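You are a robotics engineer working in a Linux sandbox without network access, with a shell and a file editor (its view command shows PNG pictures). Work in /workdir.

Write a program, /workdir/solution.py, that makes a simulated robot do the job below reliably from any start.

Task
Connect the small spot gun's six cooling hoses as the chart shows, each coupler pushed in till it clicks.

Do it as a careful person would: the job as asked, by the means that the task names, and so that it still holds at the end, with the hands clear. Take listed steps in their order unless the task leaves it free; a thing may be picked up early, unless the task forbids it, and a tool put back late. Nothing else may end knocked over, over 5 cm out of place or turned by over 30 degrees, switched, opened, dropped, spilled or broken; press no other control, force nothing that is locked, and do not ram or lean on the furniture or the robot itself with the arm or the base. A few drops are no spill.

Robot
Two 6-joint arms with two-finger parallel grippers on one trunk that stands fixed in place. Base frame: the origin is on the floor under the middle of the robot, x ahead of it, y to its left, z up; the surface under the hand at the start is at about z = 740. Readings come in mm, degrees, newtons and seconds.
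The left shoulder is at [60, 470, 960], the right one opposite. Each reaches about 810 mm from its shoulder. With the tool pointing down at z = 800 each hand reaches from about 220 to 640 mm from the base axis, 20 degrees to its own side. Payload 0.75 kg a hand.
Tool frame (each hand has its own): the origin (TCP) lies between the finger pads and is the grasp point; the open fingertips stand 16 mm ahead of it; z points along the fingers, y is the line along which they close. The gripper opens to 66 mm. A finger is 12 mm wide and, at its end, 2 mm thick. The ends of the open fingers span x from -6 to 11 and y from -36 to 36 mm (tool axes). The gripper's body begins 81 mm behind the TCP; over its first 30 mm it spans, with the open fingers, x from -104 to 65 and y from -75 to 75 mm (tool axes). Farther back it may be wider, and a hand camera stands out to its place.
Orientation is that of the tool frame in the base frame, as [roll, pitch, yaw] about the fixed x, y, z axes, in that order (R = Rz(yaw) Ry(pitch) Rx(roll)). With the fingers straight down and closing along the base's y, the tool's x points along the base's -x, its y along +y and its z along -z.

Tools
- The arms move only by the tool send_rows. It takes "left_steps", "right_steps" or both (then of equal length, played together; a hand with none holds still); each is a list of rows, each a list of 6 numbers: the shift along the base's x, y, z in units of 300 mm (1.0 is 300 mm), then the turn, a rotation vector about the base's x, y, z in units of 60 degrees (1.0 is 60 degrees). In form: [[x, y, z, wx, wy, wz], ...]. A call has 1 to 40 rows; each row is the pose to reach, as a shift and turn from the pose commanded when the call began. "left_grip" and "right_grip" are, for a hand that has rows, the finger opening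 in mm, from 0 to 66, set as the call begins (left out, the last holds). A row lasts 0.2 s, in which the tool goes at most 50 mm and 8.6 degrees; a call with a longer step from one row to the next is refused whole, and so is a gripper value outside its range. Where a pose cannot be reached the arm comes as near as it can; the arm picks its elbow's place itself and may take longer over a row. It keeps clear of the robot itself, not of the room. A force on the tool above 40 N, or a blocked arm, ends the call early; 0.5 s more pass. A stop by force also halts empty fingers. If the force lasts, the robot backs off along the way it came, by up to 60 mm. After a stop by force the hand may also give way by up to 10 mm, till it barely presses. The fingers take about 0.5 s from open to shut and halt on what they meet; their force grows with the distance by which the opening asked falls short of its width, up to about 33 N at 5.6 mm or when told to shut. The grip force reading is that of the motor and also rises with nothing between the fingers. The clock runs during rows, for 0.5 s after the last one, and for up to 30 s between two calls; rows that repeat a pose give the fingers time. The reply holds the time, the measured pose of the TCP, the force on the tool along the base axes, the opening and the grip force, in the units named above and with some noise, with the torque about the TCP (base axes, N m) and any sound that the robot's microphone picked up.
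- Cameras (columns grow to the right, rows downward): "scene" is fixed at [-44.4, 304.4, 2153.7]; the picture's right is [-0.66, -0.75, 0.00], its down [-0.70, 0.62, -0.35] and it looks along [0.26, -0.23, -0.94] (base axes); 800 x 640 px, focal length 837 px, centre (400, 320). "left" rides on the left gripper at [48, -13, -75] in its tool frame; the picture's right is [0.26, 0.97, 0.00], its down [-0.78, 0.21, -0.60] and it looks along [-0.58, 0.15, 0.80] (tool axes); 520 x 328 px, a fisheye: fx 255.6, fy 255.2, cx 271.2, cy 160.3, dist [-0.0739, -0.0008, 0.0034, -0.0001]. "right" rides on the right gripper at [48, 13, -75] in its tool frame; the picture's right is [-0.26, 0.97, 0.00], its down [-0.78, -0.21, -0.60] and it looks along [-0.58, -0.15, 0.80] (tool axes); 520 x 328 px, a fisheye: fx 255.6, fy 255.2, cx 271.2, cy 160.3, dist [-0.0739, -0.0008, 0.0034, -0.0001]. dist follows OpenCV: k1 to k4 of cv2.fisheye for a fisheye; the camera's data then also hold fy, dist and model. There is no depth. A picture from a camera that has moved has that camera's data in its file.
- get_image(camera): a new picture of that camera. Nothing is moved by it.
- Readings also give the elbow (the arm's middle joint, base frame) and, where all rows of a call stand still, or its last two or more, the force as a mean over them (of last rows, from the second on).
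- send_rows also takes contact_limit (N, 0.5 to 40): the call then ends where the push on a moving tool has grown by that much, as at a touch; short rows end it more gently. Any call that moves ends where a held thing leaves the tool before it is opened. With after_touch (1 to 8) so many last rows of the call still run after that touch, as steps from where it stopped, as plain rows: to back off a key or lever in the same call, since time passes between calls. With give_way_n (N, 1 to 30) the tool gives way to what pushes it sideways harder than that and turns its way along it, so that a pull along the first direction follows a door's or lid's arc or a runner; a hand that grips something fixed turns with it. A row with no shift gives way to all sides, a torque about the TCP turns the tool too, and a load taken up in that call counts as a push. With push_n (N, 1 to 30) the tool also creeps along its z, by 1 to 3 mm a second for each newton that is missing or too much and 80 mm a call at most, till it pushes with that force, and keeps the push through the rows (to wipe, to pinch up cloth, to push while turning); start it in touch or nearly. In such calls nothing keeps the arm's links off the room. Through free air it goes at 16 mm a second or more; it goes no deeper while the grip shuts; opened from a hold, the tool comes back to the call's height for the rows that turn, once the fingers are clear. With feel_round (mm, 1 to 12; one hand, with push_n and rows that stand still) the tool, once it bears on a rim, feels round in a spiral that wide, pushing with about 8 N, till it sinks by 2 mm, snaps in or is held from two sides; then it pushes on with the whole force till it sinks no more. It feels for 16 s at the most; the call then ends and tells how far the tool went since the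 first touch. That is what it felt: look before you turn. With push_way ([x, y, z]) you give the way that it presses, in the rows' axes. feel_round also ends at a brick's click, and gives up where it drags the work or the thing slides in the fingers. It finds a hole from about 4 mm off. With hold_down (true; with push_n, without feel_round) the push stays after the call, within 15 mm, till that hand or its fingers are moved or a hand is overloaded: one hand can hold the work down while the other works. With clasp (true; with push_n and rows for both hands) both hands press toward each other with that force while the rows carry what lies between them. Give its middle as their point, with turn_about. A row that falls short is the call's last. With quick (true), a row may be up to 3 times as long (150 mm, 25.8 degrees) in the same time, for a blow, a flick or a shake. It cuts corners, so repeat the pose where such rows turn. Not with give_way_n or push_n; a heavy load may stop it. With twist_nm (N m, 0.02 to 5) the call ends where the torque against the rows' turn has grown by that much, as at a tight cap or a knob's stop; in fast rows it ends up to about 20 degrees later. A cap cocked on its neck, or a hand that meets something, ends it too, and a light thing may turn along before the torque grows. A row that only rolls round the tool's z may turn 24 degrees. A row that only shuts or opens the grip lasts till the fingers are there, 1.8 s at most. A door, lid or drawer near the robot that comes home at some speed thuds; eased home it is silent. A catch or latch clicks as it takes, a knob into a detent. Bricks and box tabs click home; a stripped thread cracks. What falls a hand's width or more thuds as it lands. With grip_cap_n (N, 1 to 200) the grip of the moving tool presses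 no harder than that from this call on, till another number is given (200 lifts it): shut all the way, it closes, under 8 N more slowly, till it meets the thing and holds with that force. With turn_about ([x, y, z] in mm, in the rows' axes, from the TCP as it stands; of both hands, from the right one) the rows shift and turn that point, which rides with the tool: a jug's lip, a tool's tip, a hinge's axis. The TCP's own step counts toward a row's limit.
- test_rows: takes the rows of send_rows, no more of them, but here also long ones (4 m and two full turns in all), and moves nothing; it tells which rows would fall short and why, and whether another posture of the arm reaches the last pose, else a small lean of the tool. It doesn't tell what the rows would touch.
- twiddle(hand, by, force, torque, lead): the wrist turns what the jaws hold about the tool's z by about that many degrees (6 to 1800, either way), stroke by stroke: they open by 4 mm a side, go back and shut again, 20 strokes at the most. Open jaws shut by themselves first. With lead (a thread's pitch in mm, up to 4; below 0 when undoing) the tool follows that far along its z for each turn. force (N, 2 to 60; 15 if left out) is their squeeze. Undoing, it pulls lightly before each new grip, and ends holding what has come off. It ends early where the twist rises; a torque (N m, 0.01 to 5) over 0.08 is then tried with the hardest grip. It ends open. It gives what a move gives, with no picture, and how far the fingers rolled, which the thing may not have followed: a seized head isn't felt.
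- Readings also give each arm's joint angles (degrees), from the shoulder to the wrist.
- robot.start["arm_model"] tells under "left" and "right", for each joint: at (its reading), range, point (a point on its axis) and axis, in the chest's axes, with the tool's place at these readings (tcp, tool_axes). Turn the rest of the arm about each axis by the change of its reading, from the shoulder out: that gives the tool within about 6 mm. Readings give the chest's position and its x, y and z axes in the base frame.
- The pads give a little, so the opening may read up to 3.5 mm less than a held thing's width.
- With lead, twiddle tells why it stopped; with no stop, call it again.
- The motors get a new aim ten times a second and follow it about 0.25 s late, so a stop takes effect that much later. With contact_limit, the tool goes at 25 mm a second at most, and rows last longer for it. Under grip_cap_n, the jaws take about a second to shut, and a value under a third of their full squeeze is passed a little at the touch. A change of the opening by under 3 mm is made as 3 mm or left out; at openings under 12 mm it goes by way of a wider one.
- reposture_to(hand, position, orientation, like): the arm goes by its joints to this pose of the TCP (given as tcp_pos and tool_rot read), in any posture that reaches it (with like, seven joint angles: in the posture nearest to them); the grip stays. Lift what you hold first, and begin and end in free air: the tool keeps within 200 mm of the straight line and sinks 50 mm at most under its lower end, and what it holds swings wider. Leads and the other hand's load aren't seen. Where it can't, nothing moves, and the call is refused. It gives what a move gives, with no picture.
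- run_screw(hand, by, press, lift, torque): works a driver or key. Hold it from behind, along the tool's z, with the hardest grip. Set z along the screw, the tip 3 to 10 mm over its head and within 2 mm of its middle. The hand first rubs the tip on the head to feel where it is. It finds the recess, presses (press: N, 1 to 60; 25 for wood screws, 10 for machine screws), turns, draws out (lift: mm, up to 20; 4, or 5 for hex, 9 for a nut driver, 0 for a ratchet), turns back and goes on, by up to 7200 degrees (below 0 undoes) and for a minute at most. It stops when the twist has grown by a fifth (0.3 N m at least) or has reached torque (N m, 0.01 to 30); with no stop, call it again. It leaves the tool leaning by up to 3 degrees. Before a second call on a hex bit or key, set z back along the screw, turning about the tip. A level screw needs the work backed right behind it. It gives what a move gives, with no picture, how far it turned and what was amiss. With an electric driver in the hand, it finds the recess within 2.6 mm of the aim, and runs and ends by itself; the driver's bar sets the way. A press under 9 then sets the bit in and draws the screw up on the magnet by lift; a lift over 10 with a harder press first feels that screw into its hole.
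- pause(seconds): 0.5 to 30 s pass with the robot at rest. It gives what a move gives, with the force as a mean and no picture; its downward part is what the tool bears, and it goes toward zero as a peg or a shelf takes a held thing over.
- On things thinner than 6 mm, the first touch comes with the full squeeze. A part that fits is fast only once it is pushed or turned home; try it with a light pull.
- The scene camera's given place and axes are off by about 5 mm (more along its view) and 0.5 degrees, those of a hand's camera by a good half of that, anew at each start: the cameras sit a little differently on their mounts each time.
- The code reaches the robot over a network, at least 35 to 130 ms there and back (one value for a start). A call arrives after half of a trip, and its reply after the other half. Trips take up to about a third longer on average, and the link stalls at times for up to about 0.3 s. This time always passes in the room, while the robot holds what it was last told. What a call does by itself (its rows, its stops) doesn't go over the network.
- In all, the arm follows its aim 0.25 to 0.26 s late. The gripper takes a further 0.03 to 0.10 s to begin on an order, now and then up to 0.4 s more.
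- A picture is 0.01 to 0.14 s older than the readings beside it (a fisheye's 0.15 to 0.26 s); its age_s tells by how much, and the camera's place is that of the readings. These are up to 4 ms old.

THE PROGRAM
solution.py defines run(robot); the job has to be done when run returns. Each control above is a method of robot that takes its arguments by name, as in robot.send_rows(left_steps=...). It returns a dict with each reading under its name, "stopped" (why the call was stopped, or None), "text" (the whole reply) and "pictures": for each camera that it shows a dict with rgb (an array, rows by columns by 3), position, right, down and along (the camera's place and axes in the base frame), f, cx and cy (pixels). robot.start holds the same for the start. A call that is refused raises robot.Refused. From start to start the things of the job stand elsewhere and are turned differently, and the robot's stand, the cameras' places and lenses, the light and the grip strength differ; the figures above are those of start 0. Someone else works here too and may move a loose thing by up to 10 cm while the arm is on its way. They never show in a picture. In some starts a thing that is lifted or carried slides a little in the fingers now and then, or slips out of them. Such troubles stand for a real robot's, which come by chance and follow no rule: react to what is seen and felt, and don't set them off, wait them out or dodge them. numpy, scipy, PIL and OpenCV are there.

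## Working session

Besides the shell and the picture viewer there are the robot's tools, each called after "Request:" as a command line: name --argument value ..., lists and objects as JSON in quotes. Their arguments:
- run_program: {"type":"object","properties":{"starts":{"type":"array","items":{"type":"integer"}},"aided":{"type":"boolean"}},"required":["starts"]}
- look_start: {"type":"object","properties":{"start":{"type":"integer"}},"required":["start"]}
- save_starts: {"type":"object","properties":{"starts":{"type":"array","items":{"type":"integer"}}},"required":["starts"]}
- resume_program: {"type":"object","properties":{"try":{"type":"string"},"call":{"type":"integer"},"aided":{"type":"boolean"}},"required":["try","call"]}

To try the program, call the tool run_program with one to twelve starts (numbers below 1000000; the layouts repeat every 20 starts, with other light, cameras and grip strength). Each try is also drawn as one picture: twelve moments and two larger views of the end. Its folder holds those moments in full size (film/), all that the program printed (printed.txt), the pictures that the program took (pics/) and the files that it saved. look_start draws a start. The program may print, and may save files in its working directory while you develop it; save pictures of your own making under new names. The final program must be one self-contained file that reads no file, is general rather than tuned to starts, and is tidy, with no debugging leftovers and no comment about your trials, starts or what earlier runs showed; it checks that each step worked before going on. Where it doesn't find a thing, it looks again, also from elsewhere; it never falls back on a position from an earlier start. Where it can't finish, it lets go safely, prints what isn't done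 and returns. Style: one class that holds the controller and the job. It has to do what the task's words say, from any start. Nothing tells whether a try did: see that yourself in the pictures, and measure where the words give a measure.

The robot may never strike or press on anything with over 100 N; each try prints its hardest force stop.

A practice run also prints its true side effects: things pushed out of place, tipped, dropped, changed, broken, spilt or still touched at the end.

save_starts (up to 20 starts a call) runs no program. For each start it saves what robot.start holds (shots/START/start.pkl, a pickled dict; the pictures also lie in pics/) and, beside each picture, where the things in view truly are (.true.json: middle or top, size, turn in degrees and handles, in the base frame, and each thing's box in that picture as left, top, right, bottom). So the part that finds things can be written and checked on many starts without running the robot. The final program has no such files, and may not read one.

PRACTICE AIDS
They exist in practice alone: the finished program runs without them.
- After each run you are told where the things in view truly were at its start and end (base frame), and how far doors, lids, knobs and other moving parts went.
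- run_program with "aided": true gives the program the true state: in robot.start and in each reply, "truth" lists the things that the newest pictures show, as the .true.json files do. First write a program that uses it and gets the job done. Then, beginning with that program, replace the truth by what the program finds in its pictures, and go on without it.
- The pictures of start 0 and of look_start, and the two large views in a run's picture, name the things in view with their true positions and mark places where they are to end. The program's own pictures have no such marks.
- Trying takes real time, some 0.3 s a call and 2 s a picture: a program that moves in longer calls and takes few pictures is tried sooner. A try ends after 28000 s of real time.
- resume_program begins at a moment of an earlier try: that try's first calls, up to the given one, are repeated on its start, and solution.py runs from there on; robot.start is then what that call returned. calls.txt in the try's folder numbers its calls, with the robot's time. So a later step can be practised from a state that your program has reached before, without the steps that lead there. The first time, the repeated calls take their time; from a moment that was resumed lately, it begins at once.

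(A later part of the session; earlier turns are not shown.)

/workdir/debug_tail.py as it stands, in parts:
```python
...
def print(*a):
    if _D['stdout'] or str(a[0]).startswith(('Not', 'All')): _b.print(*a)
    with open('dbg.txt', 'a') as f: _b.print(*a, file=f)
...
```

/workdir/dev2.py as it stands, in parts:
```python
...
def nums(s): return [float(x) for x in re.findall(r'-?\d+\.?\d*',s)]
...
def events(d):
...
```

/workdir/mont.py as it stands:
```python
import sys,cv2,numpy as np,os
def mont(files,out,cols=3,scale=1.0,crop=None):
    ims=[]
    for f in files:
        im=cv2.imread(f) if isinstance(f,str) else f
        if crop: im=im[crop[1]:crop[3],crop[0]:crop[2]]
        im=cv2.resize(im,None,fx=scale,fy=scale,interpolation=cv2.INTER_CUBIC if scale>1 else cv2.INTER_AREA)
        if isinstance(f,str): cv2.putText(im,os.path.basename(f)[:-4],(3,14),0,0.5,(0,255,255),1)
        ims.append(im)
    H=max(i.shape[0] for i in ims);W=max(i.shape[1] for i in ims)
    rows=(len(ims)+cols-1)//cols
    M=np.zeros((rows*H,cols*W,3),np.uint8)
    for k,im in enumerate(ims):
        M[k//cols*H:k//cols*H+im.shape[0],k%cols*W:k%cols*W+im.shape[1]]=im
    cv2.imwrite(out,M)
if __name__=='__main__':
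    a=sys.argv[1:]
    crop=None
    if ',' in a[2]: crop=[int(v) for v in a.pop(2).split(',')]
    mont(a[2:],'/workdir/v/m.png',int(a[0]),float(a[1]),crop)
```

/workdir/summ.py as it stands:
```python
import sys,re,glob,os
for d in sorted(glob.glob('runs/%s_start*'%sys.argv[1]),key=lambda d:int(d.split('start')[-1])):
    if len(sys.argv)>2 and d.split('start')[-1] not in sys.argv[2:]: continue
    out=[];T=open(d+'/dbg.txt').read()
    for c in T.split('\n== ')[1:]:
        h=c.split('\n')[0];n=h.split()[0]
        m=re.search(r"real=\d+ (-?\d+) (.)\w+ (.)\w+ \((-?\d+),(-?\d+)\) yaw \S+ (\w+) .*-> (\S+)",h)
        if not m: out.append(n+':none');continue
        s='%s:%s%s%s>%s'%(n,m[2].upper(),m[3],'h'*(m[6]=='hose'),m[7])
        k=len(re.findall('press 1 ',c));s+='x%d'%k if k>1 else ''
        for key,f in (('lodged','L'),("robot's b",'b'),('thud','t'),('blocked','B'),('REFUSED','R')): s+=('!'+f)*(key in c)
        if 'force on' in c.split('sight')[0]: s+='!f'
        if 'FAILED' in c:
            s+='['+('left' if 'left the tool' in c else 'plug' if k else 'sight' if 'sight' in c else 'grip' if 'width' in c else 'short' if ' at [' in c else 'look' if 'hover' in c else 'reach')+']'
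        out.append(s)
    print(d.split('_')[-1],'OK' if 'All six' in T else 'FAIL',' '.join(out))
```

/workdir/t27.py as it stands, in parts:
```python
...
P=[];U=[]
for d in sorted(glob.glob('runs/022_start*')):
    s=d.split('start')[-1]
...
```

```bash
cd /workdir && cat > t28.py <<'E'
from dev2 import *
for run in ('020','021','022'):
  for d in sorted(glob.glob('runs/%s_start*'%run)):
    T=open(d+'/dbg.txt').read()
    for c in T.split('\n== ')[1:]:
        h=c.split('\n')[0]; L=c.split('lodged')[0].split('\n')
        if ' end ' not in h or '   at' not in c: continue
        at=[nums(l) for l in L if l.startswith('   at')]
        if any(-a[2]>hh+2.5 for a,hh in zip(at,(7,2,0,0))): print(run,d.split('start')[-1]+'/'+h.split()[0],[a[2] for a in at],[a[5] for a in at],re.findall(r'width (\S+)',c)[:1],'FAILED' in c, h.split('->')[1][:3])
E
python3 t28.py
```

```text
Traceback (most recent call last):
  File "/workdir/t28.py", line 4, in <module>
    T=open(d+'/dbg.txt').read()
      ~~~~^^^^^^^^^^^^^^
FileNotFoundError: [Errno 2] No such file or directory: 'runs/020_start5/dbg.txt'
```

```bash
cd /workdir && sed -i "s/('020','021','022')/[r for r in ('015','016','017','018','019','020','021','022')]/; s/    T=open(d+'\/dbg.txt').read()/    T=open(d+'\/dbg.txt').read() if os.path.exists(d+'\/dbg.txt') else ''/" t28.py && python3 t28.py
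```

```text
022 0/6 [-7.9, -6.2, -1.3, -0.1] [-7.6, 3.7, 3.9, 2.7] ['15.5'] False  6 
022 1/11 [-12.2, -0.3, 0.1] [5.0, 3.7, -2.8] ['15.5'] False  B 
022 1/13 [-7.1, -4.0, -2.6, -1.9] [5.1, 5.3, 9.7, 12.5] ['15.5'] False  6 
022 1/20 [-4.6, -4.1, -4.1, -4.0] [4.5, 5.5, 5.3, 5.1] [] True  1 
022 10/3 [-9.6, -7.9, -6.8, -6.4] [9.7, 16.2, 19.9, 23.2] [] True  6 
022 10/11 [-4.3, -4.9, -1.5, -0.9] [-4.9, 4.4, 6.2, 5.5] ['15.6'] True  B 
022 10/13 [-7.1, -2.9, -2.7, -2.3] [4.6, 6.9, 11.7, 12.4] ['15.6'] True  1 
022 11/3 [-16.3, -13.1, -15.0, -13.5] [23.0, 38.5, 9.4, 34.2] [] True  D 
022 11/5 [-5.6, -5.2, -1.6, -1.4] [-0.2, 5.9, 6.1, 5.3] ['15.5'] False  D 
022 11/9 [-8.2, -7.1, -6.1, -5.9] [5.7, 9.7, 19.6, 25.1] [] True  4 
022 11/11 [-7.9, -3.2, -3.2, -3.1] [-6.1, 6.6, 8.6, 11.2] ['15.5'] False  4 
022 2/8 [-5.6, -6.2, -2.0, -1.3] [1.0, 3.7, 3.6, 6.8] ['15.4'] True  D 
022 2/11 [-8.2, -5.3, 0.3] [2.8, 4.5, 6.7] ['15.4'] False  1 
022 3/4 [-9.8, -4.3, -4.0, -3.7] [5.0, 6.4, 11.8, 15.7] ['15.6'] False  3 
022 3/9 [-9.2, -5.7, -3.1, -1.5] [4.3, 9.7, 14.2, 15.8] ['21.6'] True  D 
022 4/8 [-7.0, -5.3, -5.2, -5.1] [-6.2, 7.7, 12.4, 15.1] [] True  3 
022 4/9 [-7.3, -5.8, -4.5, -3.7] [5.2, 8.5, 11.8, 16.0] ['15.6'] True  3 
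022 4/20 [-8.3, -6.2, -6.0, -5.3] [6.9, 10.7, 12.7, 19.6] [] True  1 
022 5/3 [-9.6, -2.4, -2.4, -2.4] [5.6, 6.8, 6.1, 10.1] ['15.7'] False  4 
022 6/1 [-7.9, -5.7, -0.2] [-7.6, 4.6, 4.1] ['15.5'] False  5 
022 6/6 [-6.9, -5.3, -4.9, -4.4] [5.3, 7.4, 12.2, 14.9] [] True  6 
022 6/9 [-7.2, -6.0, -2.2, -1.0] [4.6, 13.9, 12.0, 11.9] ['18.8'] True  4 
022 7/8 [-8.5, -7.0, -5.8, -5.4] [8.0, 11.7, 17.8, 23.0] [] True  4 
022 7/10 [-12.1, -3.6, 0.7] [4.1, 4.7, 7.1] ['15.5'] False  4 
022 7/15 [-13.8, -11.5, -11.1, -11.2] [8.0, 16.2, 25.7, 28.5] [] True  3 
022 8/21 [-7.0, -5.4, -1.4, -1.3] [-5.7, 4.8, 5.9, 6.0] ['15.6'] False  3 
022 8/23 [-9.9, -0.8, -0.4] [4.1, 4.4, 4.8] ['15.6'] False  F 
022 8/27 [-10.1, -4.5, -0.3] [2.8, 4.1, 2.6] ['15.6'] False  5 
022 9/2 [-7.7, -4.5, -4.2, -3.4] [4.9, 7.6, 10.4, 14.4] ['15.5'] False  3 
022 9/3 [-12.9, -3.5, -3.3, -3.0] [4.4, 8.7, 14.5, 17.9] ['15.5'] False  4 
022 9/6 [-7.3, -4.8, -3.5, -2.9] [4.4, 9.4, 11.1, 14.9] ['0.0'] True  6 
022 9/12 [-8.8, -7.6, -8.2, -7.5] [11.9, 30.6, 8.8, 33.6] [] True  C 
022 9/13 [-9.8, -2.1, 0.0] [4.5, 5.7, 7.0] ['15.5'] False  C 
```

```bash
cd /workdir && python3 summ.py 022 | cut -c1-420; cat > t29.py <<'E'
from dev2 import *
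from mont import mont
ims=[]
for d in sorted(glob.glob('runs/022_start*')):
    for f,c,h,l in events(d):
        if ' end ' in h and l.startswith(('  hover','  near')) and nums(l)[-1]<.55:
            print(d[-7:],c,l); o=cv2.imread(f); cv2.putText(o,'%s/%d %s %.2f'%(d.split('start')[-1],c,l[:7],nums(l)[-1]),(3,16),0,.55,(0,255,255),2); ims.append(o)
mont(ims[:12],'v/m.png',3)
E
python3 t29.py
```

```text
start0 OK 1:Lr>B 2:Lrh>~ 3:Rr>4x3 4:Rr>F 5:Rr>6[look] 6:Lr>6 7:Lb>3 8:Rb>E[look] 9:Rbh>~ 10:Rb>E 11:Rb>C 12:Lb>2 13:Lr>5 14:Rrh>~!f 15:Rr>D 16:Lb>A 17:Lb>1
start1 OK 1:Rr>D 2:Lr>5 3:Rr>4 4:Rrh>~[look] 5:Rrh>~[look] 6:Rrh>~[look] 7:Rrh>~[look] 8:Rrh>~[look] 9:Rrh>~[look] 10:Rrh>~[look] 11:Lr>B 12:Rr>F!L[plug] 13:Rr>6 14:Rr>F 15:Lb>2 16:Rb>C 17:Lb>3x2 18:Rb>E 19:Lb>A 20:Lb>1!b[short] 21:Lbh>~ 22:Lb>1
start2 OK 1:Rrh>~ 2:Rr>F 3:Rr>6 4:Lr>B 5:Rr>4 6:Rb>C 7:Lb>2 8:Rr>D[sight] 9:Rb>E 10:Rb>3 11:Rb>1 12:Lb>A 13:Lrh>~!f 14:Lrh>~!f 15:Rr>D 16:Rr>5
start3 OK 1:Lr>B 2:Rr>4 3:Rb>E 4:Lb>3 5:Rr>F 6:Rr>6 7:Lb>1 8:Lb>A 9:Rr>D[grip] 10:Lr>5 11:Lrh>~ 12:Rr>D 13:Lb>2 14:Rb>C
start4 OK 1:Rr>D[left] 2:Rr>Dx3 3:Lr>5 4:Rr>F!L[plug] 5:Rr>6 6:Rr>F 7:Rb>E 8:Lb>3[short] 9:Rb>3[left] 10:Lbh>~[look] 11:Rbh>~[look] 12:Lbh>~ 13:Lb>3 14:Lr>B 15:Lrh>~ 16:Lr>4 17:Lb>2x2 18:Rb>C 19:Lb>A 20:Lb>1[short] 21:Lb>1!b[reach] 22:Rbh>~!b!f 23:Lb>1
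start5 FAIL 1:Rr>F!L[plug] 2:Lr>B 3:Rr>4 4:Lr>5 5:Lrh>~[look] 6:Lrh>~!t!f 7:Lrh>~[look] 8:Lrh>~ 9:Lrh>~!f 10:Lrh>~[look] 11:Lrh>~!f 12:Lrh>~[look] 13:Lrh>~[look] 14:Lrh>~[look] 15:Lrh>~[look] 16:Lrh>~[look] 17:Lrh>~[look] 18:Lrh>~[look] 19:Lrh>~[look] 20:Lr>6!t[left] 21:Rb>E 22:Lb>3 23:Lrh>~[look] 24:Lrh>~!f 25:Lrh>~[look] 26:Lrh>~[look] 27:Lrh>~[look] 28:Lrh>~[look] 29:Lrh>~[grip] 30:Lrh>~[look] 31:Lrh>~[grip] 32:Lr
start6 OK 1:Lr>5 2:Rr>D 3:Rb>E 4:Lb>3 5:Rr>F 6:Rr>6[short] 7:Rr>6 8:Lr>B 9:Rr>4[grip] 10:Lrh>~ 11:Rr>4 12:Lb>A 13:Lb>1[sight] 14:Lbh>~!f 15:Lb>1 16:Rb>C 17:Lb>2
start7 OK 1:Rr>~ 2:Rr>F[left] 3:Rr>F[left] 4:Rrh>~ 5:Rr>F 6:Rr>6 7:Lr>B 8:Rr>4!t[short] 9:Lrh>~ 10:Rr>4 11:Rr>D 12:Rr>5 13:Rb>E 14:Rbh>~ 15:Lb>3[short] 16:Rbh>~ 17:Lb>3 18:Lb>A 19:Lb>1 20:Lb>2 21:Rb>C
start8 OK 1:Lr>B 2:Lrh>~ 3:Lr>4 4:Rb>E 5:Lb>3[look] 6:Lb>3[look] 7:Lb>3[look] 8:Lbh>~[grip] 9:Lb>3[look] 10:Lb>3[look] 11:Rbh>~[look] 12:Rbh>~[grip] 13:Lbh>~ 14:Lb>3[look] 15:Lb>3[look] 16:Rbh>~ 17:Lb>3[look] 18:Lb>3[sight] 19:Lb>3[sight] 20:Lbh>~[grip] 21:Lb>3 22:Lr>6x3 23:Rr>F 24:Rr>D[sight] 25:Lrh>~ 26:Rr>D 27:Lr>5 28:Lb>1 29:Lb>A 30:Rb>C 31:Lb>2
start9 OK 1:Rb>E 2:Lb>3 3:Rr>4 4:Lr>B 5:Rr>F!f[sight] 6:Rr>6[grip] 7:Rr>6 8:Rr>F 9:Lr>5 10:Rr>D 11:Lb>2 12:Rb>C!f[short] 13:Rb>C 14:Lb>A 15:Lb>1
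start10 FAIL 1:Rr>~ 2:Rr>F 3:Lr>6[short] 4:Rrh>~ 5:Lr>6 6:Lr>5 7:Lr>~ 8:Lr>D 9:Lb>3 10:Rb>E 11:Lr>B[sight] 12:Lb>A 13:Lb>1[sight] 14:Lbh>~ 15:Lb>1 16:Lb>2 17:Rb>C 18:none 19:none 20:none 21:none 22:none 23:none 24:none 25:none 26:none 27:none 28:none 29:none 30:none 31:none 32:none 33:none 34:none 35:none
start11 OK 1:Rr>F 2:Rr>6 3:Rr>D!f[left] 4:Rrh>~!f 5:Rr>D 6:Rrh>~!f 7:Rr>5 8:Lr>B 9:Rr>4[short] 10:Lrh>~ 11:Rr>4 12:Rb>C 13:Lb>2!t[left] 14:Lb>2 15:Rb>3x2!L 16:Rb>E 17:Rb>1 18:Lb>A
_start0 5   hover: reg [16.3 -0.3 -6.3] 0.62 fit [13.2  0.7 -8.9] [-0.  -0.5  3.5] 0.27
_start0 8   hover: reg [ -3.7 -20.3  -6.3] 0.51 fit [ -8.6 -19.4  -2. ] [ 0.   1.3 10.4] 0.15
_start2 8   hover: reg [-15.   -4.5  -3.4] 0.55 fit [-11.7  -4.8  -4.1] [ 0.  -0.7 -0.5] 0.46
_start2 8   near: fit [-11.4  -4.5  -4.2] [ 0.  -0.8 -0.5] 0.39
_start7 15   hover: reg [-1.3  4.1 -0.3] 0.92 fit [-1.2  0.7 -2.7] [ 0.  -1.5 -1.4] 0.5
_start8 5   hover: reg [-11.9 -14.2  -1.3] 0.81 fit [ -9.8 -15.9  -4.3] [-0.1  0.4 -7. ] 0.4
_start8 5   near: fit [ -9.8 -15.8  -2.9] [-0.1  0.7 -8.5] 0.24
_start8 6   hover: reg [-13.9 -12.2  -1.3] 0.73 fit [-11.8 -10.8   1. ] [ 0.   1.1 -6.8] 0.26
_start8 7   hover: reg [-11.9 -14.2  -1.3] 0.81 fit [-10.1 -15.4  -5.4] [-0.1  1.  -8.1] 0.39
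_start8 7   near: fit [-10.  -16.2  -2.7] [-0.1  1.  -7.5] 0.27
_start8 9   hover: reg [-11.7 -19.2   1.3] 0.79 fit [ -8.7 -19.7   0.1] [ -0.    2.3 -13.3] 0.39
_start8 9   near: fit [ -9.4 -19.6   0.6] [  0.    2.4 -12.8] 0.21
_start8 10   hover: reg [ -9.7 -17.2   1.3] 0.85 fit [ -9.3 -14.5   4.9] [-0.   1.3 -5.7] 0.27
_start8 14   hover: reg [-11.2 -17.7   3.2] 0.34 fit [ -9.3 -18.8  -0.7] [-0.   0.7 -5.2] 0.23
_start8 15   hover: reg [-11.2 -15.7   3.2] 0.36 fit [ -8.7 -15.8   2.9] [ 0.  -0.4  2.9] 0.12
_start8 17   hover: reg [-13.2 -15.7   3.2] 0.67 fit [ -7.6 -17.2   3.5] [-0.   1.4 -5.8] 0.27
_start8 18   hover: reg [ -7.2 -19.7   3.2] 0.86 fit [ -8.3 -20.7  -1.7] [-0.1  8.1 -1.7] 0.48
_start8 18   near: fit [-14.2 -16.6  -2.2] [ 0.3 11.6  4. ] 0.49
_start9 6   hover: reg [ 16.8 -25.   -7.6] 0.86 fit [ 11.5 -16.7   6.4] [ 0.   2.1 -0.8] 0.51
_start9 6   near: fit [ 11.7 -16.3   6.6] [0.  3.  0.5] 0.46
```

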